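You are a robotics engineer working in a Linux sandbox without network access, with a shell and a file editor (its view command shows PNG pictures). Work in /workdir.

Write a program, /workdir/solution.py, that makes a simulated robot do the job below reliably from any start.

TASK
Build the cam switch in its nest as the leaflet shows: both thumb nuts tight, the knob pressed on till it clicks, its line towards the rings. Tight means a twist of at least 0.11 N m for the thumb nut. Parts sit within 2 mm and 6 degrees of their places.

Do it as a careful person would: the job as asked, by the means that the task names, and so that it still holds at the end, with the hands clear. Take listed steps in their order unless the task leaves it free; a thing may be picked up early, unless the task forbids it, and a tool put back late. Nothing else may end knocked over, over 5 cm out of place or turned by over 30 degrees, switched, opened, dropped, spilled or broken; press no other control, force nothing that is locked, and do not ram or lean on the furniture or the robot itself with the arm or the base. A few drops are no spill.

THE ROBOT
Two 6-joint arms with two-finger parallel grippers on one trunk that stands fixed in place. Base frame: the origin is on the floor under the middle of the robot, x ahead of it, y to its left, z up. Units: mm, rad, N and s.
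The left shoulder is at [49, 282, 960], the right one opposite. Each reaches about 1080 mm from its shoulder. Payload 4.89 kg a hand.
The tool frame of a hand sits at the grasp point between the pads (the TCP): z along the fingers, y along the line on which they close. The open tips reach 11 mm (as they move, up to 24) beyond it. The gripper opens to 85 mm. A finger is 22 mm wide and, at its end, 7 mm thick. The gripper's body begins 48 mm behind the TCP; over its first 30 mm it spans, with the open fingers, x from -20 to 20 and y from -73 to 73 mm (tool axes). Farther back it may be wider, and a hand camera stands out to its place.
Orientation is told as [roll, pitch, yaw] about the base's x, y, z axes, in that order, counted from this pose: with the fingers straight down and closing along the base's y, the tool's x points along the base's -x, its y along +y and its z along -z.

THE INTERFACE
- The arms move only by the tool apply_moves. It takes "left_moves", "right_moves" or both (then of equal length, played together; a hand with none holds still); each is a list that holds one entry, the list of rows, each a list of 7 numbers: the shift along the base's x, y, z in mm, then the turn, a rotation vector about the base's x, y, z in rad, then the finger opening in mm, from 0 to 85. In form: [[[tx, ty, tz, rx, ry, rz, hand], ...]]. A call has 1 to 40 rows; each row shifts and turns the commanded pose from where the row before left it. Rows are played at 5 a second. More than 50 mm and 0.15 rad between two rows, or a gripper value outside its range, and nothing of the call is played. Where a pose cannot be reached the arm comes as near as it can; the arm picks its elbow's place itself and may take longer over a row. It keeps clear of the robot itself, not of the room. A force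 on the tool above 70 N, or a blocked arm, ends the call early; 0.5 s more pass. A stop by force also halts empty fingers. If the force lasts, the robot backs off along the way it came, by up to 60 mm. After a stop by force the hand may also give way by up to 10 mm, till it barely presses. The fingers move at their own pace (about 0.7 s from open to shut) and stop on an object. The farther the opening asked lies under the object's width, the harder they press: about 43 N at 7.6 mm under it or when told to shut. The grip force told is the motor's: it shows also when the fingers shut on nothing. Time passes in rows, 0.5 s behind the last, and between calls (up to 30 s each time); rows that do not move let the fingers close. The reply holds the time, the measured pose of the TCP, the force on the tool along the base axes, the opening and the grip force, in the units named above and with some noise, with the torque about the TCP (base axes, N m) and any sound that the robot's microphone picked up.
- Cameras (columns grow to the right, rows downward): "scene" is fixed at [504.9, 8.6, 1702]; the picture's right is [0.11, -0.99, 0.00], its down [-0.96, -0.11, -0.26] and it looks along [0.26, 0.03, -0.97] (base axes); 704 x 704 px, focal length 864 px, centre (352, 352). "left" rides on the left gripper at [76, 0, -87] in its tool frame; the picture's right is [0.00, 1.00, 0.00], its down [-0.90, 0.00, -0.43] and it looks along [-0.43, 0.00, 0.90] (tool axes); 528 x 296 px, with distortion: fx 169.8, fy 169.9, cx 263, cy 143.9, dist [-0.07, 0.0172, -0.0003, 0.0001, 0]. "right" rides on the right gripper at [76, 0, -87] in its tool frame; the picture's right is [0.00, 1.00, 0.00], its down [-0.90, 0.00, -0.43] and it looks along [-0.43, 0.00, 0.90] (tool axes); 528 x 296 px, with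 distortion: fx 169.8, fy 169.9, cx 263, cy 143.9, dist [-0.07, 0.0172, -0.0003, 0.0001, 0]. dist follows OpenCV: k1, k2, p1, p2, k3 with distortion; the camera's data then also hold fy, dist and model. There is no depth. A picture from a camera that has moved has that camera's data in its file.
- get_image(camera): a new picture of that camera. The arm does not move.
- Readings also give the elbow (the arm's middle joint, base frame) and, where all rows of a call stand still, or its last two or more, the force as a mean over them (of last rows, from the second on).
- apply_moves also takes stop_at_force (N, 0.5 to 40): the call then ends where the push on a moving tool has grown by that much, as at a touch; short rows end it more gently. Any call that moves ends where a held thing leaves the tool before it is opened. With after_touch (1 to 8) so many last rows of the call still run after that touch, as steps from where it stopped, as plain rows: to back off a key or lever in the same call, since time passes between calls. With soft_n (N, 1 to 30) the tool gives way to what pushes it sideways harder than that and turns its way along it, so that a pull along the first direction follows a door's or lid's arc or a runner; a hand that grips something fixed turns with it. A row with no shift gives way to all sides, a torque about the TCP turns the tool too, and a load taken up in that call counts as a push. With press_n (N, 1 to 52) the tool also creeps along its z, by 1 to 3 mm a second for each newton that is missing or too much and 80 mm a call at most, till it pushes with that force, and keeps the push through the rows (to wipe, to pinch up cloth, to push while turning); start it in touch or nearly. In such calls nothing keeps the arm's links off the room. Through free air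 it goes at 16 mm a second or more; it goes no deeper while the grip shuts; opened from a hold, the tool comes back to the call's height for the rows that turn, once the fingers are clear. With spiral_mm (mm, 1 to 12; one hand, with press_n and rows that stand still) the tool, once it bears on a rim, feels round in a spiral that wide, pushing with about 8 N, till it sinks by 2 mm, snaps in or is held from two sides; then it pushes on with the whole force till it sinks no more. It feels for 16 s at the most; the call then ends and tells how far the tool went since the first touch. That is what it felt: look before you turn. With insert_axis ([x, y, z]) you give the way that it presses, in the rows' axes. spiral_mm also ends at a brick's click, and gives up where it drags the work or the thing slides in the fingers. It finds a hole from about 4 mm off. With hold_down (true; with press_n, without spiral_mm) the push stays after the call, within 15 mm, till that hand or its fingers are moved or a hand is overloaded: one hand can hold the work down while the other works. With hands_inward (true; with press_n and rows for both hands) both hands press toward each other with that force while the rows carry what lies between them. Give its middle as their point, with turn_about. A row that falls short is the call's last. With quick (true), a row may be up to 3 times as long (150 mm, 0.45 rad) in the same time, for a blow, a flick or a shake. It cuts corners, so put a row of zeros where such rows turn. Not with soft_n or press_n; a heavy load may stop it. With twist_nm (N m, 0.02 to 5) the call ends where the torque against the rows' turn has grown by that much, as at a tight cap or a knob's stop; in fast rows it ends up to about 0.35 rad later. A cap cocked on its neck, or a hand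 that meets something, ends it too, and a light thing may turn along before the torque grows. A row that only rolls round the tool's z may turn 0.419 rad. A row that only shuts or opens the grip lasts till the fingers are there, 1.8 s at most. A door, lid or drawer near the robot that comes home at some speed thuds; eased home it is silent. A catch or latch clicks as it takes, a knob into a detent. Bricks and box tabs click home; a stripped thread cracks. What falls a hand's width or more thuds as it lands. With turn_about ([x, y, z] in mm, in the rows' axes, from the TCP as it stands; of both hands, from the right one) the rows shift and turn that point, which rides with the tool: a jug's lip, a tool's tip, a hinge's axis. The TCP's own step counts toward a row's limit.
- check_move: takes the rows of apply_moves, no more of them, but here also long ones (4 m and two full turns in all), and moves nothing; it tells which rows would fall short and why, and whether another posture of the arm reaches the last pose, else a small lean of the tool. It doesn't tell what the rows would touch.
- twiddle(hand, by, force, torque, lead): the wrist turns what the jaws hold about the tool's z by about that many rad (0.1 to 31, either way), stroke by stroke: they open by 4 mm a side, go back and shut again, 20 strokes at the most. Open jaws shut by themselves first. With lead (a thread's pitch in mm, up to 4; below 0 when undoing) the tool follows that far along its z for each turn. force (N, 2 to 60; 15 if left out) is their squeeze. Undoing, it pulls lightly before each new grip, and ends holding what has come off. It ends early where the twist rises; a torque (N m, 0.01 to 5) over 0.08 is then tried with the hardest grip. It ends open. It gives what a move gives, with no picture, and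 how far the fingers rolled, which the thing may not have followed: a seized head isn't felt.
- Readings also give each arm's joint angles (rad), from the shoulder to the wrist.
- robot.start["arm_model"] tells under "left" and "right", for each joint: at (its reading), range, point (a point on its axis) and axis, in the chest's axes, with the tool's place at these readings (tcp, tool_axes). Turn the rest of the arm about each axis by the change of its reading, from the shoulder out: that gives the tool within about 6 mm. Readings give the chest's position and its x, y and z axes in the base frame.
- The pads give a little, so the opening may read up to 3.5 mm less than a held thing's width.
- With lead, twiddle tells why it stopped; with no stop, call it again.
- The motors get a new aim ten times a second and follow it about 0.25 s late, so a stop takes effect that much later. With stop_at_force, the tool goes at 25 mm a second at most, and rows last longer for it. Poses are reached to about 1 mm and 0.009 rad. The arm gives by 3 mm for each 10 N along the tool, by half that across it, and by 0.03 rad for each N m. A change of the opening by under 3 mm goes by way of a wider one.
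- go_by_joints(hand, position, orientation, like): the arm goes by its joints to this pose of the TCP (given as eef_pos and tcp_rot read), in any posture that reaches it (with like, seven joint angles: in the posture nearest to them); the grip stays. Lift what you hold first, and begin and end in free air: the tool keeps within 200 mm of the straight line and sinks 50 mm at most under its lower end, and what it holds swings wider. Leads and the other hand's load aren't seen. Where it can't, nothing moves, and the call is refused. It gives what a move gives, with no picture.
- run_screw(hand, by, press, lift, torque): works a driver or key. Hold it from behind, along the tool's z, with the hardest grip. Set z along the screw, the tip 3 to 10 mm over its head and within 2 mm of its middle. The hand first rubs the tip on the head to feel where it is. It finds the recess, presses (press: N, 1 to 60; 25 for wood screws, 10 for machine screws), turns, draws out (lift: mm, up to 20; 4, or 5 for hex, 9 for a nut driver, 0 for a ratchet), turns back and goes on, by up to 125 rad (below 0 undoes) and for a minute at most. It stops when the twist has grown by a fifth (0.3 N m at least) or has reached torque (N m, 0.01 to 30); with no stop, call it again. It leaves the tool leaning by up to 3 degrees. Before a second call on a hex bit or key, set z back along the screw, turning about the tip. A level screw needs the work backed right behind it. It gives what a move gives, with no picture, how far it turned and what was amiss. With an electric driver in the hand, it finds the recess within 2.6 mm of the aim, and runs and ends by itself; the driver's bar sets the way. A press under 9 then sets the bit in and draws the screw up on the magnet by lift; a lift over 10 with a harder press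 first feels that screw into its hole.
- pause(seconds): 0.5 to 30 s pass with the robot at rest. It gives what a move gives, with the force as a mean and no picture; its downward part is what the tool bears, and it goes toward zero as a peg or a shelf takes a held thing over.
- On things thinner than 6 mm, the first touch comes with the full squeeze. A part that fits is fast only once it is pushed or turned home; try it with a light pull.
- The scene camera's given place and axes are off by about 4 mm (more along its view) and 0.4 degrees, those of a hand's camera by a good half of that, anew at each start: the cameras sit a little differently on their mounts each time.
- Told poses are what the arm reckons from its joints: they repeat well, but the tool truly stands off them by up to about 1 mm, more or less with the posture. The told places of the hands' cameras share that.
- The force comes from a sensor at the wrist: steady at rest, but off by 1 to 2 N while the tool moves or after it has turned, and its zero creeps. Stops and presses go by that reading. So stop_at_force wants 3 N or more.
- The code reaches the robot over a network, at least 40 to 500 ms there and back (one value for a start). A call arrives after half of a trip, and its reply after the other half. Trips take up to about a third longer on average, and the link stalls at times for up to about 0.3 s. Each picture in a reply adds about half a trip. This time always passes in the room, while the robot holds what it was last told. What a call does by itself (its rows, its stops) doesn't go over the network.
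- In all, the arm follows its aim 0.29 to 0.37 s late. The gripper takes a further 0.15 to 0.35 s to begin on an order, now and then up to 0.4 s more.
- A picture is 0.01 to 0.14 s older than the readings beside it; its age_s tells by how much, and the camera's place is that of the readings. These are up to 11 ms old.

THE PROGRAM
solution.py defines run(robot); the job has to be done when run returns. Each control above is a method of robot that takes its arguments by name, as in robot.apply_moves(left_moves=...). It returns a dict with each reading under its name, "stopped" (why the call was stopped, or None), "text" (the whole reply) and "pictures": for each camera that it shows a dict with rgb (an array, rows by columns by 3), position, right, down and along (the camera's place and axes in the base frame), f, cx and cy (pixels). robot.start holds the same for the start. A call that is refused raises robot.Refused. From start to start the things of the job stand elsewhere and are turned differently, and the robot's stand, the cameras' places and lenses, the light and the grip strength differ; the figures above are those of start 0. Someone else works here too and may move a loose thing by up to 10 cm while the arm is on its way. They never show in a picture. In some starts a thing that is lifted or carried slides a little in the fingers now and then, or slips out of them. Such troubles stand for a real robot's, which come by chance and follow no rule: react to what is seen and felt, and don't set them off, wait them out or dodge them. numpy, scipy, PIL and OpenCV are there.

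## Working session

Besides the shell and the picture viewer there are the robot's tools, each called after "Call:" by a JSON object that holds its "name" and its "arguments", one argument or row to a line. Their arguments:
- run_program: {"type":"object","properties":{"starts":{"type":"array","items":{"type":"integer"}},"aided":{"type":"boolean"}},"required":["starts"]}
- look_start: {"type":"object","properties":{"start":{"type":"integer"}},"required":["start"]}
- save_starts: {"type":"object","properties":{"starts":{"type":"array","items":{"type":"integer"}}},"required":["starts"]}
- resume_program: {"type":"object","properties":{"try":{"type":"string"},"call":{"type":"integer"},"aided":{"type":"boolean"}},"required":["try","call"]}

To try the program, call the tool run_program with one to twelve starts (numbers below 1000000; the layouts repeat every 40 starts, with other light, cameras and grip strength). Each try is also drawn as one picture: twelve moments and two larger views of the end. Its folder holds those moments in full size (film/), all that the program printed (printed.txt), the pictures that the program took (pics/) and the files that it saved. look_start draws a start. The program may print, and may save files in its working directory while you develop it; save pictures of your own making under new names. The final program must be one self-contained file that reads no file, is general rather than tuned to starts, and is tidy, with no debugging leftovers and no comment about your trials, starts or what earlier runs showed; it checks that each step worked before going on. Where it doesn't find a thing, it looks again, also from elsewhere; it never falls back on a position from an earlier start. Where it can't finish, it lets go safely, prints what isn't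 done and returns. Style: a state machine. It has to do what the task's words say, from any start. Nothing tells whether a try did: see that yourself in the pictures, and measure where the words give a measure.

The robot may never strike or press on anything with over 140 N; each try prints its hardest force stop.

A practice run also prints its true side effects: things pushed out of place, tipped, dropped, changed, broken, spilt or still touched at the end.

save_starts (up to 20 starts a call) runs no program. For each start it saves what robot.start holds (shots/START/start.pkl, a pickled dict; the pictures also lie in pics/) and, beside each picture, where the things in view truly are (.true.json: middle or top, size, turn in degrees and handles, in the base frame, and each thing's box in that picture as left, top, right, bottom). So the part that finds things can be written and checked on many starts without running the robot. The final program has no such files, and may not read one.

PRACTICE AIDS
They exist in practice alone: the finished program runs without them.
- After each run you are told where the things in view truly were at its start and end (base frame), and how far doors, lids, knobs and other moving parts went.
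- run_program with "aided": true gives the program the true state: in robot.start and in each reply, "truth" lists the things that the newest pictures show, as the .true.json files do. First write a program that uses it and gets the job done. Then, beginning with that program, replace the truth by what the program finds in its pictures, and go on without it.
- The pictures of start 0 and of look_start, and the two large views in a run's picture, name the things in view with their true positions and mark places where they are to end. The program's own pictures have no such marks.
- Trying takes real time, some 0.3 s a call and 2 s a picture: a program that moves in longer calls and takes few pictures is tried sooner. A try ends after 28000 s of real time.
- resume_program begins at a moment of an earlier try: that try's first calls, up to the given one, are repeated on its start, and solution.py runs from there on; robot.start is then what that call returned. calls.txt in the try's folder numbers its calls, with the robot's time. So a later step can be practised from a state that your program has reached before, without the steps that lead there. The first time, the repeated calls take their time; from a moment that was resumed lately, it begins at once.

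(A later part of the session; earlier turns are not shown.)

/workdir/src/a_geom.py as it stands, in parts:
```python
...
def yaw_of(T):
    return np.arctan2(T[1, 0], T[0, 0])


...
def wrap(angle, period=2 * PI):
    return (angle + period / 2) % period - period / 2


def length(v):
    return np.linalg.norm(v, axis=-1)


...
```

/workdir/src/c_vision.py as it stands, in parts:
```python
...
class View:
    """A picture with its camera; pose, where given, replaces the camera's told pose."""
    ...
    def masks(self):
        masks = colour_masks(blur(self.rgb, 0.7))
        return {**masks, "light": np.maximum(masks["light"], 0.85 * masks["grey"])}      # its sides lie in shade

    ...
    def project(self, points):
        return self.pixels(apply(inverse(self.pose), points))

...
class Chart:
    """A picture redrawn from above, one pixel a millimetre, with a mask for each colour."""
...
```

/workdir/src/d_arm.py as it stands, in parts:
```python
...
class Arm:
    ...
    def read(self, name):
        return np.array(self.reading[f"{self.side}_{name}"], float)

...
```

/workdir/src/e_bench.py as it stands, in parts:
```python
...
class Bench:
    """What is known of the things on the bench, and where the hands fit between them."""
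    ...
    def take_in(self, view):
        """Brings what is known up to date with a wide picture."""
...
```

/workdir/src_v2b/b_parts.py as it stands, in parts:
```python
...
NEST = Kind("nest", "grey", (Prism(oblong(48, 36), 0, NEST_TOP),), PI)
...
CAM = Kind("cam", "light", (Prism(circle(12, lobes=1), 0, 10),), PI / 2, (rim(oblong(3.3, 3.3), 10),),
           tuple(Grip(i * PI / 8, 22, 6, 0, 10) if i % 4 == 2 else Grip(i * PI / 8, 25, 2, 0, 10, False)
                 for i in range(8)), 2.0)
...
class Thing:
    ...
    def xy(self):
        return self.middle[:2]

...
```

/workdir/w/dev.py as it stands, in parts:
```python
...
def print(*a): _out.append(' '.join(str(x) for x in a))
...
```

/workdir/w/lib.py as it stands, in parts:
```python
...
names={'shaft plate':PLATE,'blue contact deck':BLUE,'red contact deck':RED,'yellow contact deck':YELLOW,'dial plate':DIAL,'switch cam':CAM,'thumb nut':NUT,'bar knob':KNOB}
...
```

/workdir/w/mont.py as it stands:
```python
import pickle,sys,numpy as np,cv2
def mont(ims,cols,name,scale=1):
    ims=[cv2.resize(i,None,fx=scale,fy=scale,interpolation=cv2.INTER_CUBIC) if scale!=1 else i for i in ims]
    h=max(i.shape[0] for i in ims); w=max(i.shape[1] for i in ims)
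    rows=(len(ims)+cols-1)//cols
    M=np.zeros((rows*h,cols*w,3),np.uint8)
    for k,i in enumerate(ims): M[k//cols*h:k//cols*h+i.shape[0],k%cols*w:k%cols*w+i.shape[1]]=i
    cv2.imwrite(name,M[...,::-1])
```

```bash
cd /workdir; cat src/f_job.py
```

```text
# ----------------------------------------------------------------- the job

PATIENCE = 24            # visits to one state within one step of the leaflet
NUT_TIGHT = 0.11
NUT_TORQUE = 0.22        # asked for, to be safely over that
NUT_CALLS = 9            # about three of them run a nut down
NUT_RUN = 25.0           # a nut that runs down its rod turns by more than this
PROBES = ((0, 0), (1.2, 0), (-1.2, 0), (0, 1.1), (0, -1.1), (2.5, 0), (-2.5, 0))    # along and across the pads


class State(Enum):
    SURVEY = auto()      # look over the bench with the scene camera
    SEARCH = auto()      # look for what is missing with the hands' cameras
    CHOOSE = auto()      # pick the next part, and a hand and a grasp for it
    CALIBRATE = auto()   # measure a hand's camera against the nest
    STUDY = auto()       # find out how a doubtful part lies
    MEASURE = auto()     # measure a standing part from above
    GRASP = auto()
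    SHIFT = auto()       # stand the held part on a free spot
    INSPECT = auto()     # look at the held part, over its seat
    INSERT = auto()
    TIGHTEN = auto()
    PRESS = auto()
    VERIFY = auto()      # look whether the part sits
    RECOVER = auto()     # get clear after a mishap
    FINISH = auto()      # let go and take the hands away
    END = auto()


class Job:
    def __init__(self, robot):
        self.robot = robot
        self.arms = [Arm(robot, side) for side in ("left", "right")]
        self.bench = Bench(self.arms)
        self.arm = self.arms[0]  # the one at work
        self.doubtful = self.grasp = None
        self.held = None         # the held part's pose in the hand's frame
        self.fast = False        # the step's nut is tight, or its knob has clicked
        self.turned = 0.0
        self.visits = Counter()

    def run(self):
        state = State.SURVEY
        while state is not State.END:
            if self.visits[state] >= PATIENCE and state is not State.RECOVER:
                state = State.FINISH
            self.visits[state] += 1
            try:
                state = getattr(self, "do_" + state.name.lower())()
            except (Mishap, self.robot.Refused) as trouble:
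                print(f"{state.name.lower()}: {trouble}")
                stuck = self.visits[State.FINISH] > 2 or self.visits[State.RECOVER] > 2 * PATIENCE
                state = State.END if stuck else State.RECOVER
        missing = ", ".join(kind.name for kind in self.bench.wanted)
        print(f"Not done; still to be fitted: {missing}." if missing else "The cam switch is built.")

    @property
    def step(self):
        return STEPS[len(self.bench.built)]

    # ---- moving about

    @property
    def travel_z(self):
        if self.held is None:
            return self.bench.safe_z
        points = apply(self.held, self.grasp.part.kind.points)
        return self.bench.top + 14 + (-points[:, 2].min() if self.grasp.exact else length(points).max())

    def park(self, arm):
        if length((arm.stance - arm.rest)[:3]) > 5:
            arm.move(*self.bench.route(arm, arm.rest, self.travel_z), rest=1)

    def travel(self, place):
        for arm in self.arms:
            if arm is not self.arm:
                self.park(arm)
        route = self.bench.route(self.arm, place, self.travel_z)
        if self.held is None:
            self.arm.move(*route, rest=1)
        else:
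            self.arm.move(*self.bench.skim(self.arm, route[:-1], self.grasp.part.kind, self.held), place,
                          pace=20, rest=1)
        error = self.arm.measured - place
        if length(error[:3]) > 6 or length(error[3:]) > 0.06:
            self.arm.take_stock()
            raise Mishap(f"the {self.arm.side} hand did not get where it was sent")

    def look(self, target, yaws, **wish):
        """Pictures of a point, one for each yaw of the hand for which there is a viewpoint."""
        views = []
        for yaw in yaws:
            place = self.bench.viewpoint(self.arm, target, yaw, **wish)[1]
            if place is not None:
                self.arm.opening = 85.0
                self.travel(place)
                views.append(self.arm.look())
        return views

    def look_round(self, target, **wish):
        return self.look(target, self.arm.heading(target) + np.linspace(-2.6, 2.6, 6), **wish)

    def let_go(self, opening):
        self.arm.grip(opening)
        z, self.held = max(self.travel_z, self.bench.safe_z), None
        self.arm.rise(z, pace=25)

    # ---- deciding

    def work_with(self, arm, state):
        self.arm = arm
        return state if arm.calibrated else State.CALIBRATE

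    def best_eye(self, target):
        return min(self.arms, key=lambda arm: self.bench.viewpoint(arm, target, arm.heading(target) + 2, back=100)[0]
                   + (arm is not self.bench.builder))

    def off_seat(self, part):
        """How far a part is beside its seat, over it, and turned from it."""
        x, y, z, yaw, *_ = numbers_of(inverse(self.bench.seated(self.step).pose) @ part.pose)
        return np.hypot(x, y), z, 0.0 if part.kind is NUT else abs(wrap(yaw, part.kind.period))

    def sits(self, part):
        beside, over, turned = self.off_seat(part)
        down = over < (13 if part.kind is CAM else 3)      # the next deck takes a cam down with it
        return beside < 2.5 and down and turned < 0.15 and (self.fast or part.kind not in (NUT, KNOB))

    def next_step(self):
        self.bench.built.append(self.bench.seated(self.step))
        self.bench.clutter, self.bench.missed = [], []
        self.fast, self.turned, self.visits = False, 0.0, Counter()
        return State.SURVEY if self.bench.wanted else State.FINISH

    # ---- states

    def do_survey(self):
        for arm in self.arms:
            self.park(arm)
        view = View(self.robot.get_image(camera="scene")["pictures"]["scene"])
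        view.pose[:3, 3] += self.bench.scene_error
        self.bench.take_in(view)
        dev_loose(self.bench)  # DEV
        return State.CHOOSE

    def do_search(self):
        bench = self.bench
        if self.visits[State.SEARCH] > 6 + self.visits[State.GRASP]:
            return State.FINISH
        if bench.nest is None:
            self.arm = self.arms[self.visits[State.SEARCH] % 2]
            self.travel(stance(620, self.arm.base[1] / 4, bench.z + LEAFLET_TOP + 60))
            bench.take_in(self.arm.look())
            return State.SURVEY
        part = self.search_nest() if self.visits[State.SEARCH] % 2 else self.search_bench()
        if part is None:
            return State.SURVEY
        dev_seen("found", part, part.middle[2], np.degrees(part.tilt))  # DEV
        bench.loose.append(Thing(part.kind, part.pose, sure=False))
        return State.CHOOSE

    def search_nest(self):
        bench = self.bench
        self.arm = bench.builder
        views = self.look_round(bench.nest.middle, back=85, z=bench.safe_z + 15)
        return bench.find_fallen(views, self.step)

    def search_bench(self):
        bench = self.bench
        bench.clutter = []
        spots = [spot for spot in bench.nest.middle + grid(np.arange(-180, 200, 120), np.arange(-420, 450, 120), [0])
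                 if cv2.pointPolygonTest(np.float32(bench.outline), spot[:2], False) > 0]
        for spot in sorted(spots, key=lambda spot: length(spot - bench.nest.middle)):
            self.arm = self.best_eye(spot)
            for view in self.look(spot, [self.arm.heading(spot)], back=40):
                chart = bench.chart(view, spot[:2], 150)
                for part in bench.loose:
                    chart.cover(part)
                for part in chart.find(self.step.kind, least=0.4):
                    return part
        return None

    def do_choose(self):
        bench = self.bench
        if not bench.wanted:
            return State.FINISH
        if bench.nest is None:
            return State.SEARCH
        if not bench.builder.calibrated:
            return self.work_with(bench.builder, State.CHOOSE)
        parts = [part for part in bench.loose if part.kind is self.step.kind]
        self.doubtful = next((part for part in parts if not part.sure), None)
        if self.doubtful:
            return self.work_with(self.best_eye(self.doubtful.middle), State.STUDY)
        if len(parts) < bench.wanted.count(self.step.kind):
            return State.SEARCH
        parts = [part for part in parts if not bench.stands(part)] or parts
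        plans = [bench.plan_grasp(part, self.arms) for part in parts]
        if not any(plans):
            plans = [bench.plan_grasp(other, self.arms, may_fit=False) for other in bench.loose
                     if other not in parts and other.distance(parts[0].points).min() < 30]
        if not any(plans):
            bench.loose.remove(parts[0])
            raise Mishap(f"no hand gets at the {self.step.kind.name}")
        self.grasp = min(filter(None, plans), key=lambda plan: plan.cost)
        return self.work_with(self.grasp.arm, State.MEASURE if bench.stands(self.grasp.part) else State.GRASP)

    def do_calibrate(self):
        arm, bench, nest = self.arm, self.bench, self.bench.nest
        heading = arm.heading(nest.xy)
        wishes = ((-2.6, 15), (-2.6, 90), (-1.5, 25), (0, 100), (0, 25), (1.5, 25), (2.6, 90), (2.6, 15))
        views = [view for turn, back in (wishes if arm is bench.builder else wishes[2:6])
                 for view in self.look(nest.middle, [heading + turn], back=back)]
        spread = (0.5, 0.5, 0.5, 0, 0, 0)
        if arm is bench.builder:
            nest = best_of(bench.refine(view, [guess]) for view in views
                           for guess in Chart(view, nest.xy, 110, bench.z).find(NEST))
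            if nest is None or nest.score < 0.6:
                self.bench = Bench(self.arms)
                raise Mishap("the nest is not where it seemed to be")
            nest.pose[2, 3] = self.touch_floor(nest) - NEST_FLOOR
            spread = (10, 10, 0, 0.1, 0, 0)
        nest, nudge = fit(views, nest, spread, bench.built, (9, 6, 4, 2.5, 1.5), (3, 3, 4, 0.005, 0.005, 0.005))
        print("   calibrated", arm.side, len(views), numbers_of(nudge) * [1, 1, 1, 1e3, 1e3, 1e3], nest.score, numbers_of(nest.pose))  # DEV
        if nest.score < 0.6 and self.visits[State.CALIBRATE] < 3:
            raise Mishap("the pictures of the nest do not agree")
        arm.camera, arm.calibrated = arm.camera @ nudge, True
        if arm is bench.builder:
            bench.correct(nest)
        return State.CHOOSE

    def touch_floor(self, nest):
        """The height of the nest's floor, felt with the finger tips."""
        arm, bench = self.arm, self.bench
        arm.opening = 10.0
        z = bench.z + NEST_FLOOR + tip_reach(arm.opening)
        place = max((stance(*nest.xy, z, arm.heading(nest.xy) + turn) for turn in (1.6, 0.8, 0, -0.8)),
                    key=lambda place: min(bench.clearance([place], arm.opening, bench.things(bench.nest)), 25))
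        self.travel(at_height(place, bench.safe_z))
        if arm.feel(z + 12, 10, 5) or not arm.feel(z - 12):
            raise Mishap("the nest's floor is not where it should be")
        return arm.pose[2, 3] - tip_reach(arm.opening) + 0.2

    def do_study(self):
        bench, guess, kind = self.bench, self.doubtful, self.doubtful.kind
        views = self.look_round(guess.middle, back=100, pitch=-0.35, z=guess.middle[2] + 2.5 * kind.radius + 26)
        bench.loose.remove(guess)
        part = bench.find_fallen(views, self.step, guess)
        if part is None:
            bench.clutter.append(guess)
            return State.SURVEY
        dev_seen("studied", part, part.middle[2], np.degrees(part.tilt))  # DEV
        beside, over, turned = self.off_seat(part)
        engaged = kind is not PLATE and self.step.seat[2] + over < self.step.entry - 1
        if part.tilt < 0.3 and self.sits(part):
            return self.next_step()
        if part.tilt < 0.3 and engaged and beside < 4 and turned < 0.3:
            part.pose = frame(z=over) @ bench.seated(self.step).pose
        elif part.tilt < 0.03 + 2.5 / kind.radius and part.pose[2, 3] < bench.z + 2.5:
            part.pose = frame(*part.xy, bench.z, yaw_of(part.pose))
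        bench.loose.append(part)
        return State.CHOOSE

    def do_measure(self):
        bench, part = self.bench, self.grasp.part
        for view in self.look(part.middle, [self.grasp.place[3]]):
            found = bench.chart(view, part.xy, 110).find(part.kind, 3, 0.55)
            near = [guess for guess in found if length(guess.xy - part.xy) < 15]
            seen = bench.refine(view, near + [part], bench.things(part))
            dev_seen("measure", seen, len(near), seen.xy - part.xy)  # DEV
            if not near or seen.score < 0.6:
                break
            part.pose = seen.pose
            for other in bench.loose:
                if other is not part and bench.stands(other) and other.distance(part.points).min() < 40:
                    seen = bench.refine(view, [other], bench.things(other))
                    other.pose = seen.pose if seen.score > 0.7 else other.pose
            self.grasp = bench.plan_grasp(part, self.arms, part.kind is self.step.kind)
            return State.GRASP if self.grasp and self.grasp.arm is self.arm else State.CHOOSE
        bench.loose.remove(part)
        raise Mishap(f"the {part.kind.name} does not stand where it was seen")

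    def do_grasp(self):
        arm, bench, grasp, part = self.arm, self.bench, self.grasp, self.grasp.part
        arm.opening = max(grasp.opening, 50.0)
        self.travel(at_height(grasp.place, self.travel_z))
        hover = grasp.place + stance(0, 0, 35)
        if bench.clearance([hover], arm.opening) > 4:
            arm.move(hover, rest=1)
        bench.loose.remove(part)
        again = fit([arm.look()], part, (5, 5, 0, 0.2, 0, 0), bench.things())[0]
        dev_seen("again", again, again.xy - part.xy, grasp.place[3:], grasp.pitch, grasp.opening - grasp.width, grasp.exact, grasp.cost)  # DEV
        if again.score < 0.42 or length(again.xy - part.xy) > (2.5 if grasp.exact else 4):
            raise Mishap(f"the {part.kind.name} is no longer where it was measured")
        bench.missed.append(grasp.place)
        arm.grip(grasp.opening)
        if arm.feel(grasp.place[2], 8, 5) and arm.pose[2, 3] > grasp.place[2] + 2:
            raise Mishap(f"the fingers met something over the {part.kind.name}")
        self.held = inverse(frame(*arm.pose[:3, 3], *grasp.place[3:])) @ part.pose
        self.held[1, 3] -= apply(self.held, part.kind.middle)[1]
        arm.grip(0, grasp.width)
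        print("   gripped", arm.read("grip_width"), arm.read("gripper_force"), arm.read("ft_force"), arm.pose[:3, 3] - grasp.place[:3])  # DEV
        if grasp.exact and not bench.stands(part):
            return State.INSERT
        if not bench.stands(part) and arm.rise(arm.stance[2] + 12, pace=3, free=False, stop_at_force=12):
            arm.load = None
            raise Mishap(f"the {part.kind.name} does not come free")
        bench.missed.pop()
        return State.INSPECT if grasp.exact else State.SHIFT

    def do_shift(self):
        arm, bench, kind = self.arm, self.bench, self.grasp.part.kind
        place = bench.plan_setdown(self.grasp, self.held)
        if place is None:
            place = self.grasp.place
        self.travel(place + stance(0, 0, 22))
        arm.feel(place[2] + 12, 10, 5) or arm.feel(place[2] - 3)
        part = Thing(kind, arm.pose @ self.held)
        print("   set down", place, "gap", part.points[:, 2].min() - bench.z, arm.read("ft_force"))  # DEV
        if part.points[:, 2].min() > bench.z + 8.5 and not bench.clutter:
            bench.clutter.append(Thing(kind, frame(*part.xy, bench.z)))
            raise Mishap("the spot is not free")
        self.let_go(self.grasp.width + 16)
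        bench.loose.append(Thing(kind, frame(*part.xy, bench.z, yaw_of(part.pose)), sure=self.grasp.part.tilt < 0.5))
        return State.CHOOSE

    def do_inspect(self):
        arm, kind = self.arm, self.step.kind
        self.fast, self.turned = False, 0.0
        seat = self.bench.seated(self.step).pose
        places = [arm.stance_of(seat @ frame(yaw=turn) @ inverse(self.held))
                  for turn in np.arange(0, 2 * PI - 0.01, kind.period)]
        rods = yaw_of(seat) + np.arctan2(*RODS[0][::-1])
        place = min(places, key=lambda p: abs(p[3] - arm.heading(p)) + 4 * abs(wrap(p[3] - rods, PI)))
        dev_fault(self, "carry", place)  # DEV
        self.travel(at_height(place, self.travel_z))
        view, thought = arm.look(), arm.pose @ self.held
        seen = best_of(fit([view], Thing(kind, frame(z=-slide) @ thought), (0.2, 0.2, 4, 0.02, 0, 0))[0]
                       for slide in (0, 6))
        slide = thought[2, 3] - seen.pose[2, 3]
        dev_held(arm, kind, self.held, slide, seen.score)  # DEV
        askew = abs(slide) > 3 or seen.score < 0.4
        return State.SHIFT if askew and self.visits[State.INSPECT] < 3 else State.INSERT

    def do_insert(self):
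        arm, step = self.arm, self.step
        lift = self.bench.z - self.held[2, 3]            # from a height of the part's foot to the TCP's
        goal = step.seat[2] - 2
        if step.kind is CAM:                             # the fingers do not fit into the deck's well
            goal = step.seat[2] + 12 - step.kind.grip_z
        arm.sounds = ""
        dev_fault(self, "insert")  # DEV
        if not self.engage(lift + step.entry):
            raise Mishap(f"the {step.kind.name} does not go on")
        if step.kind is NUT:
            arm.feel(lift + goal, 4)
            dev_arm("down", arm, lift)  # DEV
            return State.TIGHTEN
        arm.feel(lift + goal, 10, 2.5)
        dev_arm("down", arm, lift)  # DEV
        if step.kind is KNOB:
            return State.PRESS
        if arm.pose[2, 3] > lift + goal + 4:
            arm.feel(lift + goal, 25)
            dev_arm("pushed", arm, lift)  # DEV
        self.let_go(self.grasp.width + 10)
        return State.VERIFY

    def engage(self, z):
        """Feels for the way in, which begins with the hand at the height z; tells whether it was found."""
        arm = self.arm
        middle = at_height(arm.stance, z + 2.5)
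        if arm.pose[2, 3] < z:
            return True
        if arm.feel(z + 8, 10, 4):
            return False
        for along, across in PROBES:
            arm.home_in(np.r_[apply(frame(*middle), (along, across, 0)), middle[3:]])
            print("   probe", along, across, arm.pose[:2, 3] - middle[:2])  # DEV
            arm.feel(z - 3.5, 12)
            dev_arm("probed", arm, z)  # DEV
            if arm.pose[2, 3] < z - 2.2:
                return True
            arm.rise(middle[2], free=False)
        return False

    def do_tighten(self):
        """Runs the nut down. Where the pads slip before the twist asked for, more strokes still gain a little."""
        arm, self.held = self.arm, None
        rod = self.bench.seated(self.step).xy
        middle = rod + 0.3 * unit(rod - self.bench.nest.xy)     # the open fingers only just pass the shaft
        for _ in range(NUT_CALLS):
            rolled, twist = arm.twiddle(NUT_RUN, NUT_TORQUE)
            rolled, twist = dev_twist(self, rolled, twist)  # DEV
            self.turned += rolled
            if twist and self.turned < NUT_RUN:                 # it binds on the way: undo it and begin anew
                arm.twiddle(-self.turned - 1, 2 * NUT_TORQUE)
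                arm.grip(0, NUT.grips[0].width)
                arm.feel(arm.stance[2] - 10, 4)
                self.turned = twist = 0.0
            self.fast = self.fast or twist > NUT_TIGHT
            if twist >= NUT_TORQUE - 0.02:
                break
            if arm.load is None and length(arm.measured[:2] - middle) > 0.6:
                arm.home_in(stance(*middle, *arm.stance[2:4]))
        arm.rise(self.travel_z, pace=25)
        return State.VERIFY

    def do_press(self):
        arm = self.arm
        for force in (20, 35):
            arm.feel(arm.stance[2] - force, force)
            dev_arm("pressed", arm, self.bench.z - self.held[2, 3])  # DEV
            self.fast = self.fast or "snap" in arm.sounds or "click" in arm.sounds
            if self.fast:
                break
        self.fast = self.fast or abs(self.off_seat(Thing(KNOB, arm.pose @ self.held))[1]) < 1
        self.let_go(self.grasp.width + 10)
        return State.VERIFY

    def do_verify(self):
        bench, seated = self.bench, self.bench.seated(self.step)
        z = max(bench.safe_z, seated.points[:, 2].max() + 38)
        views = [view for back in (76, 10) for view in self.look(seated.pose[:3, 3], [self.arm.stance[3]], back=back, z=z)]
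        play = 0.4 if seated.kind is NUT else 2
        seen = fit(views, seated, (play, play, 3, 0.05, 0, 0), bench.fixed)[0]
        dev_seen("seated", seen, self.off_seat(seen))  # DEV
        if seen.score < 0.5 or not self.sits(seen):
            raise Mishap(f"the {seen.kind.name} does not seem to sit")
        return self.next_step()

    def do_recover(self):
        arm = self.arm
        if arm.load is None and self.held is not None:
            self.held, arm.opening = None, self.grasp.opening
        arm.grip(arm.opening, arm.load)
        arm.take_stock()
        arm.rise(max(arm.stance[2], self.travel_z + 15), pace=25)
        if self.visits[State.FINISH] or self.visits[State.SHIFT] > self.visits[State.GRASP] + 2:
            return State.FINISH
        return State.SURVEY if self.held is None else State.SHIFT

    def do_finish(self):
        if self.held is not None and self.visits[State.FINISH] == 1:
            self.do_shift()
        elif self.held is not None:
            self.arm.feel(self.bench.z, pace=4)
            self.let_go(self.grasp.opening)
        for arm in self.arms:
            self.park(arm)
        return State.END


def run(robot):
    Job(robot).run()
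```

```bash
cd /workdir; cp -r src src_v2c; cat w/ed.py; cat w/x_keys.py; cat w/x_b.py; cat w/dev.py | head -120; ls runs | tail -40
```

```text
def sub(f,*pairs):
    p='/workdir/'+(f if '/' in f else 'src/'+f); s=open(p).read()
    for a,b in zip(pairs[::2],pairs[1::2]):
        assert s.count(a)==1,(s.count(a),a); s=s.replace(a,b)
    open(p,'w').write(s)

CFG={"keys":{(589, 244, 1043, 646, -281, 979): 0, (595, 226, 989, 666, -279, 1063): 1, (556, 66, 1055, 611, -399, 1024): 2, (612, 464, 968, 614, -170, 1051): 3, (498, 353, 1044, 550, -108, 1004): 4, (672, 338, 1048, 650, -235, 1034): 5, (620, 296, 1044, 640, -341, 995): 6, (722, 357, 984, 567, -214, 1057): 7, (698, 256, 996, 714, -240, 993): 8, (541, 148, 1037, 511, -322, 970): 9, (668, 273, 1013, 556, -361, 988): 10, (575, 221, 1028, 579, -235, 1067): 11, (535, 168, 1029, 534, -172, 1076): 12, (596, 196, 967, 599, -212, 1012): 13, (535, 168, 1056, 653, -346, 1035): 14, (507, 327, 1015, 554, -87, 1050): 15, (662, 183, 1016, 533, -331, 1058): 16, (678, 257, 1004, 679, -367, 1019): 17, (635, 326, 1019, 634, -210, 982): 18, (581, 134, 992, 648, -297, 1051): 19}}
CFG['all']={'twist':{8:1,9:-1},'calls':1100}

# ---- dev wrapper
import pickle as _pk, traceback as _tb, time as _tm, os as _os
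CFG=globals().get('CFG',{})
class _Rec:
    def __init__(s,robot): s._r=robot; s.start=robot.start; s.Refused=robot.Refused; s.log=[('start',{},robot.start)]; s.truth=robot.start.get('truth'); s.t=0; s.wall={}; s.extra=[]
    def __getattr__(s,name):
        f=getattr(s._r,name)
        def g(**kw):
            t0=_tm.time(); r=f(**kw); s.wall[name]=s.wall.get(name,0)+_tm.time()-t0; s.log.append((name,kw,r))
            if r.get('truth'): s.truth=r['truth']
            s.t=r.get('time',s.t)
            extra={k:v for k,v in r.items() if not k.startswith(('left','right','chest','stopped in row')) and k not in('text','time','truth','pictures','taken','stopped')}
            if r.get('stopped') and 'as much as was asked' not in r['stopped']: extra['stopped']=r['stopped'][:160]
            if extra: print(f'  [{len(s.log)-1} {name} t={s.t}]',extra)
            return r
        return g
_run=run
import builtins as _bi
_out=[]
def print(*a): _out.append(' '.join(str(x) for x in a))
class _Stop(BaseException): pass
def run(robot):
    global REC,PLAN,RNG
    np.set_printoptions(suppress=True,precision=2,linewidth=200)
    REC=_Rec(robot)
    key=tuple(int(round(x)) for x in list(robot.start['left_eef_pos'])+list(robot.start['right_eef_pos']))
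    PLAN=dict(CFG.get('all',{})); PLAN.update(CFG.get(CFG.get('keys',{}).get(key),{})); print('plan',key,PLAN); RNG=np.random.default_rng([abs(k) for k in key]+[PLAN.get('seed',0)])
    try: _run(REC)
    except _Stop: print('stopped by plan')
    except Exception: print('CRASH',_tb.format_exc())
    print('wall',{k:round(v) for k,v in REC.wall.items()},'cpu',round(_tm.process_time()),'calls',len(REC.log),_out[-1][-400:])
    _pk.dump(REC.log,open('log.pkl','wb')); _pk.dump(REC.extra,open('extra.pkl','wb')); open('dev.txt','w').write('\n'.join(_out)+'\n'); _bi.print(_out[-1][-500:])
_names={'shaft plate':'shaft plate','blue contact deck':'blue deck','red contact deck':'red deck','yellow contact deck':'yellow deck','dial plate':'dial plate','switch cam':'cam','thumb nut':'thumb nut','bar knob':'knob'}
def _true(kind,pose):
    c=apply(pose,[0,0,36 if kind is PLATE else 8 if kind is NUT else kind.middle[2]])
    T=[t for t in (REC.truth or []) if _names.get(t['name'])==kind.name]
    if not T: return None,c
    return min(T,key=lambda t:length(np.array(t['centre'])-c)),c
def dev_seen(tag,thing,*a):
    t,c=_true(thing.kind,thing.pose)
    print('  ',tag,thing.kind.name,thing.xy,f'{thing.score:.2f}',*[np.round(np.array(x,float),2) for x in a],'| true-est',None if t is None else (np.round(t['centre']-c,1).tolist(),round(float(np.degrees(wrap(np.radians(t['yaw'])-yaw_of(thing.pose),thing.kind.period))),1),t['tilt']))
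def dev_loose(bench):
    odd=[]
    for p in bench.loose:
        t,c=_true(p.kind,p.pose)
        if not p.sure or (REC.truth and (t is None or length(np.array(t['centre'])-c)>6)): odd.append((p.kind.name,p.xy.round().tolist(),round(p.score,2),p.sure,t and t['centre']))
    miss=Counter(k.name for k in bench.wanted)-Counter(p.kind.name for p in bench.loose)
    if odd or miss: print('   loose odd',odd,'missing',dict(miss))
def dev_held(arm,kind,held,slide,score):
    t,c=_true(kind,arm.pose@held)
    REC.extra.append(('held',len(REC.log)-1,arm.side,kind.name,arm.pose@arm.camera,arm.pose@held))
    print('   held',numbers_of(held)[:3],f'slide {slide:.1f} score {score:.2f}','w',arm.read('grip_width'),*(('true-est in hand',arm.pose[:3,:3].T@(t['centre']-c),'tilt',t['tilt']) if t else ()))
def dev_arm(tag,arm,lift):
    print('  ',tag,f'foot {arm.pose[2,3]-lift:.1f}',arm.pose[:2,3],arm.read('tcp_rot').tolist(),'F',arm.read('ft_force'),'T',arm.read('torque').tolist(),'w',arm.read('grip_width'),'stop' if arm.reading['stopped'] else '')
def dev_study(views,kind,places,others):
    REC.extra.append(('study',len(REC.log)-1,[dict(rgb=np.uint8(v.rgb),pose=v.pose,f=v.focal[0],fy=v.focal[1],cx=v.centre[0]+.5,cy=v.centre[1]+.5,dist=v.dist) for v in views],kind.name,np.float32(places),[(o.kind.name,o.pose) for o in others],REC.truth))
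    print('   study',kind.name,len(views),'views, truth',[(t['centre'],t['yaw'],t['tilt']) for t in REC.truth or [] if _names.get(t['name'])==kind.name])
def dev_found(found,evidence,filled):
    for p in sorted(found,key=evidence)[::-1][:3]: print('     cand',p.middle,f'tilt {np.degrees(p.tilt):.0f} score {p.score:.2f} ev {evidence(p):.0f} fill {filled(p):.2f}')
def dev_fault(job,phase,place=None):
    k=(len(job.bench.built),phase); arm=job.arm
    if phase=='carry' and PLAN.get('drops',{}).get(k[0],0)>0:
        PLAN['drops'][k[0]]-=1; frac=RNG.uniform(*PLAN.get('frac',(0,1))); real=arm.call; print('   FAULT',k,round(frac,2))
        tilt=RNG.normal(0,PLAN.get('tilt',.08),2)
        def call(control,**kw):
            del arm.call
            rows=kw[arm.side+'_moves'][0]; mv=list(range(1,len(rows))); j=mv[int(frac*len(mv))]
            rows.insert(1,[0.,0.,0.,*np.clip(tilt,-.1,.1).tolist(),0.,0.]); j+=1
            rows=(rows+[[0.]*7]*3)[:j+2]+[[0.]*7]*2
            for r in rows[j:]: r[6]=min(85,job.grasp.width+20)
            arm.reading=REC.apply_moves(**{arm.side+'_moves':[rows]}); arm.load=None; arm.take_stock(); raise Mishap('dropped on purpose')
        for a in job.arms:
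            if a is not arm: job.park(a)
        arm.call=call; job.visits.clear()
    f=PLAN.get(k) if PLAN.get('lasting') else PLAN.pop(k,None)
    if f is None: return
    print('   FAULT',k,f)
    def drop():
        arm.reading=REC.apply_moves(**{arm.side+'_moves':[[[0.]*6+[job.grasp.width+14]]*4]}); arm.grip(0,arm.load)
    if phase=='lift':
        arm.move(arm.stance+stance(0,0,f[0]),arm.stance+stance(0,0,f[0],0,f[1])); drop()
    if phase=='carry':
        job.travel(at_height(place+stance(f[0],f[1],0,0,f[2]),job.travel_z)); drop()
    if phase=='insert':
        arm.move(np.r_[apply(frame(*arm.stance),f),arm.stance[3:]])
def dev_twist(job,rolled,twist):
    t,_=_true(NUT,job.bench.seated(job.step).pose)
    print('   twiddled',rolled,twist,job.arm.pose[:3,3]-job.bench.seated(job.step).pose[:3,3],job.arm.read('grip_width'),t and (t['centre'],t['yaw']))
    if PLAN.pop((len(job.bench.built),'bind'),0): print('   FAULT bind'); return rolled,0.2
    return rolled,twist
def _trace(name,f):
    def g(self):
        print(f'{name[3:].upper()} step {len(self.bench.built)} call {len(REC.log)-1} t={REC.t}')
        if len(REC.log)>PLAN.get('calls',900) or len(self.bench.built)>=PLAN.get('until',99): raise _Stop()
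        return f(self)
    return g
if 'Job' in globals():
    if 'patch' in globals(): patch()
    for _n in [n for n in dir(Job) if n.startswith('do_')]: setattr(Job,_n,_trace(_n,getattr(Job,_n)))
012_start1
012_start13
012_start14
012_start16
012_start19
012_start3
012_start4
012_start5
012_start6
012_start8
012_start9
013_start1
013_start10
013_start11
013_start12
013_start13
013_start15
013_start16
013_start18
013_start19
013_start2
013_start7
013_start8
014_start1
014_start13
014_start15
014_start16
014_start8
015_start1
015_start13
015_start16
015_start4
015_start40
015_start43
015_start45
015_start46
015_start49
015_start54
015_start57
015_start59
```

```bash
cd /workdir; cat w/t4.py; cat w/t_scene.py; cat w/brief.sh
```

```text
import os; os.environ['OMP_NUM_THREADS']=os.environ['OPENBLAS_NUM_THREADS']='1'
exec(open('w/lib.py').read()); cv2.setNumThreads(1)
def dev_found(found,evidence,filled):
    global C; C=[f'{np.degrees(p.tilt):.0f}/{p.score:.2f}/{evidence(p):.0f}/{filled(p):.2f}' for p in sorted(found,key=evidence)[::-1][:2]]
for pat in sys.argv[1].split(','):
  for run,call,V,kind,places,others,T in studies(f'runs/{pat}*'):
    if len(sys.argv)>2 and sys.argv[2] not in kind.name: continue
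    wide=np.ptp(places[:,0])>150; mid=(places.max(0)+places.min(0))[:2]/2; half=np.ptp(places[:,0])/2
    nest=[o for o in others if o.kind is NEST]; seeds=[]; n=0
    if nest:
        n=sum(length(o.xy-nest[0].xy)<26 for o in others)-1; seeds=[nest[0].pose@frame(*STEPS[n].seat)]
    T=[t for t in T if np.abs(t['centre'][:2]-mid).max()<half+5 and not any(o.kind is kind and length(o.middle-t['centre'])<7 for o in others)]
    p=locate(V,kind,seeds+list(likely_poses(V,kind,places,others)),others,730,0.55 if wide else 0.64 if kind.dim else 0.72)
    t=min(T,key=lambda t:length(np.array(t['centre'][:2])-(p.xy if p else mid))) if T else None
    c=None if p is None else apply(p.pose,[0,0,36 if kind is PLATE else kind.middle[2]])
    bad=(p is None)!=(t is None) or p is not None and (length(c-t['centre'])>(6 if wide else 2.8) or not wide and (abs(np.degrees(p.tilt)-t['tilt'])>10 and not(kind is CAM and abs(180-np.degrees(p.tilt)-t['tilt'])<10)))
    print('BAD' if bad else 'ok',run,'W' if wide else '',call,kind.name,'true',t and (t['centre'],t['tilt']),'->',p and (t and np.round(c-t['centre'],1).tolist(),round(np.degrees(p.tilt)),round(float(p.score),2)),C,flush=True)
exec(open('w/lib.py').read())
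class R: pass
for i in range(20):
    r=R(); r.start=pickle.load(open(f'shots/{i}/start.pkl','rb')); v=View(r.start['pictures']['scene'])
    T=json.load(open(f'shots/{i}/pics/000_scene.true.json'))['things']
    t0=time.time()
    b=Bench([Arm(r,s) for s in('left','right')]); b.take_in(v); n=b.nest
    msg=f'{i} nest {n.xy} {np.degrees(yaw_of(n.pose)):.0f} {n.score:.2f} leaf {b.leaflet.score:.2f} {time.time()-t0:.1f}s'; sc={}
    for t in T:
        if t['name'] not in names: continue
        k=names[t['name']]; p=np.array(t['centre'][:2])
        f=min([f for f in b.loose if f.kind is k],key=lambda f:length(f.xy-p),default=None)
        if f is None or length(f.xy-p)>22: msg+=f' MISS {k.name}'; continue
        e=np.degrees(wrap(yaw_of(f.pose)-np.radians(t['yaw']),k.period))
        sc[k.name[:3]]=min(sc.get(k.name[:3],9),round(f.score,2))
        if abs(e)>10: msg+=f' YAW {k.name} {e:.0f}'
    print(msg,list(sc.values()))
    t0=time.time(); out=[]
    for st in STEPS:
        P=[(b.plan_grasp(p,b.arms),p) for p in b.loose if p.kind is st.kind]
        if P:
            g,p=min(P,key=lambda x:x[0].cost if x[0] else 999)
            out.append('NONE' if g is None else f'{g.cost:.0f}{"" if g.exact else g.arm.side[0]}{"" if g.opening-g.width==16 else "/%d"%(g.opening-g.width)}'); b.loose.remove(p)
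        b.built.append(b.seated(st))
    print('    ',b.builder.side,out,f'{time.time()-t0:.1f}s', 'stretch',max(b.builder.stretch(stance(*b.seated(s).xy,b.z+140,0)) for s in STEPS).round(3))
#!/bin/bash
grep -vE "^(CHOOSE|MEASURE|GRASP|VERIFY|INSERT|INSPECT|SURVEY|RECOVER)|gripped|calibrated" $1/dev.txt | cut -c1-${2:-210}
```

```bash
cd /workdir; cat w/lib.py; cat > w/t_glare.py <<'E'
exec(open('w/lib.py').read())
L=pickle.load(open('runs/015_start45/log.pkl','rb'))
v=View(L[0][2]['pictures']['scene'])
ch=Chart(v,(750,50),520,730)
p=np.array([762,350])-ch.corner; x,y=p.astype(int)
uv=v.project(np.array([[762,350,740.]]))[0].astype(int)
im=np.uint8(v.rgb)
print(im[uv[1]-20:uv[1]+21:8,uv[0]-20:uv[0]+21:8].reshape(-1,3).mean(0), im[uv[1]-60:uv[1]-50,uv[0]-5:uv[0]+5].reshape(-1,3).mean(0))
for k in ('yellow','light','bench','brass'): print(k,ch.masks[k][y-20:y+20,x-20:x+20].mean())
cv2.imwrite('pics/a.png',im[100:500,:,::-1])
E
python3 w/t_glare.py
```

```text
import sys,pickle,json,time,glob; sys.path.insert(0,'w')
from mont import mont
exec(''.join(open(f).read() for f in sorted(glob.glob('src/*.py'))))
names={'shaft plate':PLATE,'blue contact deck':BLUE,'red contact deck':RED,'yellow contact deck':YELLOW,'dial plate':DIAL,'switch cam':CAM,'thumb nut':NUT,'bar knob':KNOB}
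np.set_printoptions(suppress=True,precision=2,linewidth=200)
def hit(v,uv,z):
    r=least_squares(lambda p:v.project(np.r_[p,z])-uv,v.pose[:2,3]+v.pose[:2,2]*30); return r.x
def overlay(v,sets,scale=4,box=None):
    uvs=[v.project(s) for s in sets]
    if box is None:
        a=np.vstack(uvs); c=(a.min(0)+a.max(0))/2; h=(a.max(0)-a.min(0)).max()/2+10; box=(c[0]-h,c[1]-h,2*h); scale=380/(2*h)
    M=np.array([[scale,0,-box[0]*scale],[0,scale,-box[1]*scale]])
    im=cv2.warpAffine(np.uint8(v.rgb),M,(int(box[2]*scale),)*2,flags=cv2.INTER_CUBIC)
    for k,uv in enumerate(uvs):
        for p in (uv-box[:2])*scale: cv2.circle(im,tuple(np.int32(p*8)),10,[(255,0,255),(0,255,255),(255,255,0)][k%3],-1,cv2.LINE_AA,3)
    return im
import re,copy
KINDS={k.name:k for k in (NEST,PLATE,BLUE,RED,YELLOW,DIAL,CAM,NUT,KNOB,LEAFLET)}
class _R: pass
def views_of(run):
    L=pickle.load(open(run+'/log.pkl','rb')); txt=open(run+'/dev.txt').read()
    r=_R(); r.start=L[0][2]; arms={s:Arm(r,s) for s in('left','right')}
    for m in re.finditer(r'calibrated (\w+) \d+ \[(.*?)\]',txt):
        arms[m[1]].camera=arms[m[1]].camera@frame(*np.array(m[2].split(),float)/[1,1,1,1e3,1e3,1e3]); arms[m[1]].calibrated=True
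    states=[(int(m[3]),m[1],int(m[2])) for m in re.finditer(r'^([A-Z]+) step (\d+) call (\d+)',txt,re.M)]
    for i,(n,k,rep) in enumerate(L):
        for s in arms:
            if s+'_moves' in k or k.get('hand')==s: arms[s].reading=rep
        if n=='get_image' and k['camera']!='scene':
            a=arms[k['camera']]; st=[s for s in states if s[0]<i][-1]
            yield i,st[1],st[2],View(rep['pictures'][a.side],a.pose@a.camera,165),rep.get("truth"),copy.copy(a)
def true_thing(t):
    k=names[t['name']]; return Thing(k,frame(*t['centre'][:2],t['centre'][2]-(36 if k is PLATE else 8 if k is NUT else np.floor(k.middle[2])),np.radians(t['yaw'])))
def studies(pattern):
    for f in sorted(glob.glob(pattern+'/extra.pkl')):
        for e in pickle.load(open(f,'rb')):
            if e[0]=='study':
                yield f.split('/')[1],e[1],[View(p,p['pose'],165) for p in e[2]],KINDS[e[3]],np.float64(e[4]),[Thing(KINDS[n],p) for n,p in e[5]],[t for t in e[6] or [] if names.get(t['name']) is KINDS[e[3]]]
[195.78 176.97 117.25] [186.25 190.5  146.73]
yellow 0.44805923
light 0.50444716
bench 0.0023853176
brass 0.66192645
```

View /workdir/pics/a.png

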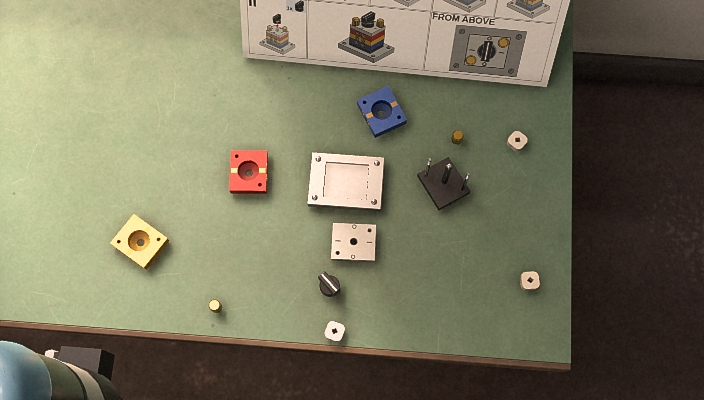

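Call:
{"name": "save_starts", "arguments": {
  "starts": [40,41,42,43,44,45,46,47,48,49,50,51,52,53,54,55,56,57,58,59]
}}

```text
shots/40: start.pkl, pics/000_scene.true.json, pics/000_right.true.json, pics/000_left.true.json
shots/41: start.pkl, pics/000_scene.true.json, pics/000_right.true.json, pics/000_left.true.json
shots/42: start.pkl, pics/000_scene.true.json, pics/000_right.true.json, pics/000_left.true.json
shots/43: start.pkl, pics/000_scene.true.json, pics/000_right.true.json, pics/000_left.true.json
shots/44: start.pkl, pics/000_scene.true.json, pics/000_right.true.json, pics/000_left.true.json
shots/45: start.pkl, pics/000_scene.true.json, pics/000_right.true.json, pics/000_left.true.json
shots/46: start.pkl, pics/000_scene.true.json, pics/000_right.true.json, pics/000_left.true.json
shots/47: start.pkl, pics/000_scene.true.json, pics/000_right.true.json, pics/000_left.true.json
shots/48: start.pkl, pics/000_scene.true.json, pics/000_right.true.json, pics/000_left.true.json
shots/49: start.pkl, pics/000_scene.true.json, pics/000_right.true.json, pics/000_left.true.json
shots/50: start.pkl, pics/000_scene.true.json, pics/000_right.true.json, pics/000_left.true.json
shots/51: start.pkl, pics/000_scene.true.json, pics/000_right.true.json, pics/000_left.true.json
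shots/52: start.pkl, pics/000_scene.true.json, pics/000_right.true.json, pics/000_left.true.json
shots/53: start.pkl, pics/000_scene.true.json, pics/000_right.true.json, pics/000_left.true.json
shots/54: start.pkl, pics/000_scene.true.json, pics/000_right.true.json, pics/000_left.true.json
shots/55: start.pkl, pics/000_scene.true.json, pics/000_right.true.json, pics/000_left.true.json
shots/56: start.pkl, pics/000_scene.true.json, pics/000_right.true.json, pics/000_left.true.json
shots/57: start.pkl, pics/000_scene.true.json, pics/000_right.true.json, pics/000_left.true.json
shots/58: start.pkl, pics/000_scene.true.json, pics/000_right.true.json, pics/000_left.true.json
shots/59: start.pkl, pics/000_scene.true.json, pics/000_right.true.json, pics/000_left.true.json
```

Call:
{"name": "save_starts", "arguments": {
  "starts": [120,121,122,123,124,125,126,127,128,129,130,131,132,133,134,135,136,137,138,139]
}}

```text
shots/120: start.pkl, pics/000_scene.true.json, pics/000_right.true.json, pics/000_left.true.json
shots/121: start.pkl, pics/000_scene.true.json, pics/000_right.true.json, pics/000_left.true.json
shots/122: start.pkl, pics/000_scene.true.json, pics/000_right.true.json, pics/000_left.true.json
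shots/123: start.pkl, pics/000_scene.true.json, pics/000_right.true.json, pics/000_left.true.json
shots/124: start.pkl, pics/000_scene.true.json, pics/000_right.true.json, pics/000_left.true.json
shots/125: start.pkl, pics/000_scene.true.json, pics/000_right.true.json, pics/000_left.true.json
shots/126: start.pkl, pics/000_scene.true.json, pics/000_right.true.json, pics/000_left.true.json
shots/127: start.pkl, pics/000_scene.true.json, pics/000_right.true.json, pics/000_left.true.json
shots/128: start.pkl, pics/000_scene.true.json, pics/000_right.true.json, pics/000_left.true.json
shots/129: start.pkl, pics/000_scene.true.json, pics/000_right.true.json, pics/000_left.true.json
shots/130: start.pkl, pics/000_scene.true.json, pics/000_right.true.json, pics/000_left.true.json
shots/131: start.pkl, pics/000_scene.true.json, pics/000_right.true.json, pics/000_left.true.json
shots/132: start.pkl, pics/000_scene.true.json, pics/000_right.true.json, pics/000_left.true.json
shots/133: start.pkl, pics/000_scene.true.json, pics/000_right.true.json, pics/000_left.true.json
shots/134: start.pkl, pics/000_scene.true.json, pics/000_right.true.json, pics/000_left.true.json
shots/135: start.pkl, pics/000_scene.true.json, pics/000_right.true.json, pics/000_left.true.json
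shots/136: start.pkl, pics/000_scene.true.json, pics/000_right.true.json, pics/000_left.true.json
shots/137: start.pkl, pics/000_scene.true.json, pics/000_right.true.json, pics/000_left.true.json
shots/138: start.pkl, pics/000_scene.true.json, pics/000_right.true.json, pics/000_left.true.json
shots/139: start.pkl, pics/000_scene.true.json, pics/000_right.true.json, pics/000_left.true.json
```

Call:
{"name": "save_starts", "arguments": {
  "starts": [160,161,162,163,164,165,166,167,168,169,170,171,172,173,174,175,176,177,178,179]
}}

```text
shots/160: start.pkl, pics/000_scene.true.json, pics/000_right.true.json, pics/000_left.true.json
shots/161: start.pkl, pics/000_scene.true.json, pics/000_right.true.json, pics/000_left.true.json
shots/162: start.pkl, pics/000_scene.true.json, pics/000_right.true.json, pics/000_left.true.json
shots/163: start.pkl, pics/000_scene.true.json, pics/000_right.true.json, pics/000_left.true.json
shots/164: start.pkl, pics/000_scene.true.json, pics/000_right.true.json, pics/000_left.true.json
shots/165: start.pkl, pics/000_scene.true.json, pics/000_right.true.json, pics/000_left.true.json
shots/166: start.pkl, pics/000_scene.true.json, pics/000_right.true.json, pics/000_left.true.json
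shots/167: start.pkl, pics/000_scene.true.json, pics/000_right.true.json, pics/000_left.true.json
shots/168: start.pkl, pics/000_scene.true.json, pics/000_right.true.json, pics/000_left.true.json
shots/169: start.pkl, pics/000_scene.true.json, pics/000_right.true.json, pics/000_left.true.json
shots/170: start.pkl, pics/000_scene.true.json, pics/000_right.true.json, pics/000_left.true.json
shots/171: start.pkl, pics/000_scene.true.json, pics/000_right.true.json, pics/000_left.true.json
shots/172: start.pkl, pics/000_scene.true.json, pics/000_right.true.json, pics/000_left.true.json
shots/173: start.pkl, pics/000_scene.true.json, pics/000_right.true.json, pics/000_left.true.json
shots/174: start.pkl, pics/000_scene.true.json, pics/000_right.true.json, pics/000_left.true.json
shots/175: start.pkl, pics/000_scene.true.json, pics/000_right.true.json, pics/000_left.true.json
shots/176: start.pkl, pics/000_scene.true.json, pics/000_right.true.json, pics/000_left.true.json
shots/177: start.pkl, pics/000_scene.true.json, pics/000_right.true.json, pics/000_left.true.json
shots/178: start.pkl, pics/000_scene.true.json, pics/000_right.true.json, pics/000_left.true.json
shots/179: start.pkl, pics/000_scene.true.json, pics/000_right.true.json, pics/000_left.true.json
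```

```bash
cd /workdir; cat > w/t_scene2.py <<'E'
import os; os.environ['OMP_NUM_THREADS']=os.environ['OPENBLAS_NUM_THREADS']='1'
exec(open('w/lib.py').read()); cv2.setNumThreads(1)
class R: pass
S={}
for i in sorted(int(d) for d in os.listdir('shots')):
    r=R(); r.start=pickle.load(open(f'shots/{i}/start.pkl','rb')); v=View(r.start['pictures']['scene'])
    T=json.load(open(f'shots/{i}/pics/000_scene.true.json'))['things']
    b=Bench([Arm(r,s) for s in('left','right')]); b.take_in(v); n=b.nest
    if n is None: print(i,'NO NEST'); continue
    msg=''; used=[]
    S.setdefault('nest',[]).append(n.score); S.setdefault('leaf',[]).append(b.leaflet.score)
    for t in T:
        if t['name'] not in names: continue
        k=names[t['name']]; p=np.array(t['centre'][:2])
        f=min([f for f in b.loose if f.kind is k],key=lambda f:length(f.xy-p),default=None)
        if f is None or length(f.xy-p)>22: msg+=f' MISS {k.name} {p}'; continue
        used.append(f)
        e=np.degrees(wrap(yaw_of(f.pose)-np.radians(t['yaw']),k.period))
        S.setdefault(k.name,[]).append(f.score)
        if abs(e)>10 and k is not CAM: msg+=f' YAW {k.name} {e:.0f}'
    for f in b.loose:
        if f not in used: msg+=f' FALSE {f.kind.name} {f.xy} {f.score:.2f}'
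    if msg or len(used)<11: print(i,i%40,n.xy.round(),len(used),msg,flush=True)
for k,s in S.items(): print(k,np.sort(s)[:8],np.median(s).round(2))
E
time python3 w/t_scene2.py
```

```text
9 9 [774. -52.] 11  YAW yellow deck -87
16 16 [768. -10.] 9  MISS shaft plate [744. 200.] MISS red deck [709. 317.] FALSE shaft plate [661. 307.] 0.65
45 5 [867.  87.] 10  MISS yellow deck [762. 350.]
49 9 [764. -64.] 11  YAW yellow deck -87
50 10 [813.  -9.] 10  MISS knob [726.   4.] FALSE knob [687. -62.] 0.53
53 13 [878.  98.] 10  MISS red deck [722. 257.]
128 8 [866.  51.] 10  MISS red deck [905. 376.]
130 10 [805. -15.] 9  MISS shaft plate [765. 203.] MISS blue deck [786. 290.] FALSE blue deck [844. 501.] 0.48 FALSE shaft plate [627. 354.] 0.74
134 14 [720.  98.] 10  MISS yellow deck [706. 302.]
164 4 [718. 105.] 10  MISS red deck [698. 404.] FALSE red deck [704. 426.] 0.92
169 9 [765. -63.] 10  MISS blue deck [741. 242.] YAW yellow deck -87 FALSE blue deck [816. 494.] 0.46
170 10 [819.  -6.] 9  MISS blue deck [786. 290.] MISS red deck [661. 186.] FALSE blue deck [742. 325.] 0.55
177 17 [759.  81.] 11  YAW yellow deck -88
nest [0.55 0.57 0.78 0.79 0.86 0.88 0.92 0.92] 1.0
leaf [1.68 1.68 1.69 1.7  1.7  1.7  1.71 1.71] 1.78
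shaft plate [0.73 0.75 0.76 0.79 0.79 0.79 0.8  0.8 ] 0.85
blue deck [0.51 0.65 0.68 0.7  0.7  0.71 0.72 0.72] 0.82
cam [0.51 0.68 0.7  0.71 0.71 0.72 0.73 0.73] 0.87
yellow deck [0.52 0.56 0.67 0.68 0.69 0.69 0.7  0.7 ] 0.79
red deck [0.78 0.78 0.79 0.8  0.8  0.8  0.8  0.8 ] 0.86
dial plate [0.58 0.69 0.8  0.81 0.84 0.84 0.84 0.85] 0.89
thumb nut [0.55 0.56 0.57 0.59 0.62 0.63 0.64 0.7 ] 0.92
knob [0.63 0.73 0.76 0.76 0.76 0.77 0.78 0.78] 0.86
real	1m47.407s
user	1m45.737s
sys	0m1.425s
```

```bash
cd /workdir; cat > w/t_m.py <<'E'
exec(open('w/lib.py').read())
ims=[]
for i in (50,9,177,128,134,164):
    im=np.uint8(pickle.load(open(f'shots/{i}/start.pkl','rb'))['pictures']['scene']['rgb'])[80:500]
    im=cv2.resize(im,None,fx=.62,fy=.62,interpolation=cv2.INTER_AREA); cv2.putText(im,str(i),(5,20),0,.6,(255,0,255),2); ims.append(im)
cv2.imwrite('pics/a.png',np.vstack([np.hstack(ims[:3]),np.hstack(ims[3:])])[...,::-1])
E
python3 w/t_m.py
```

```text
(no output)
```

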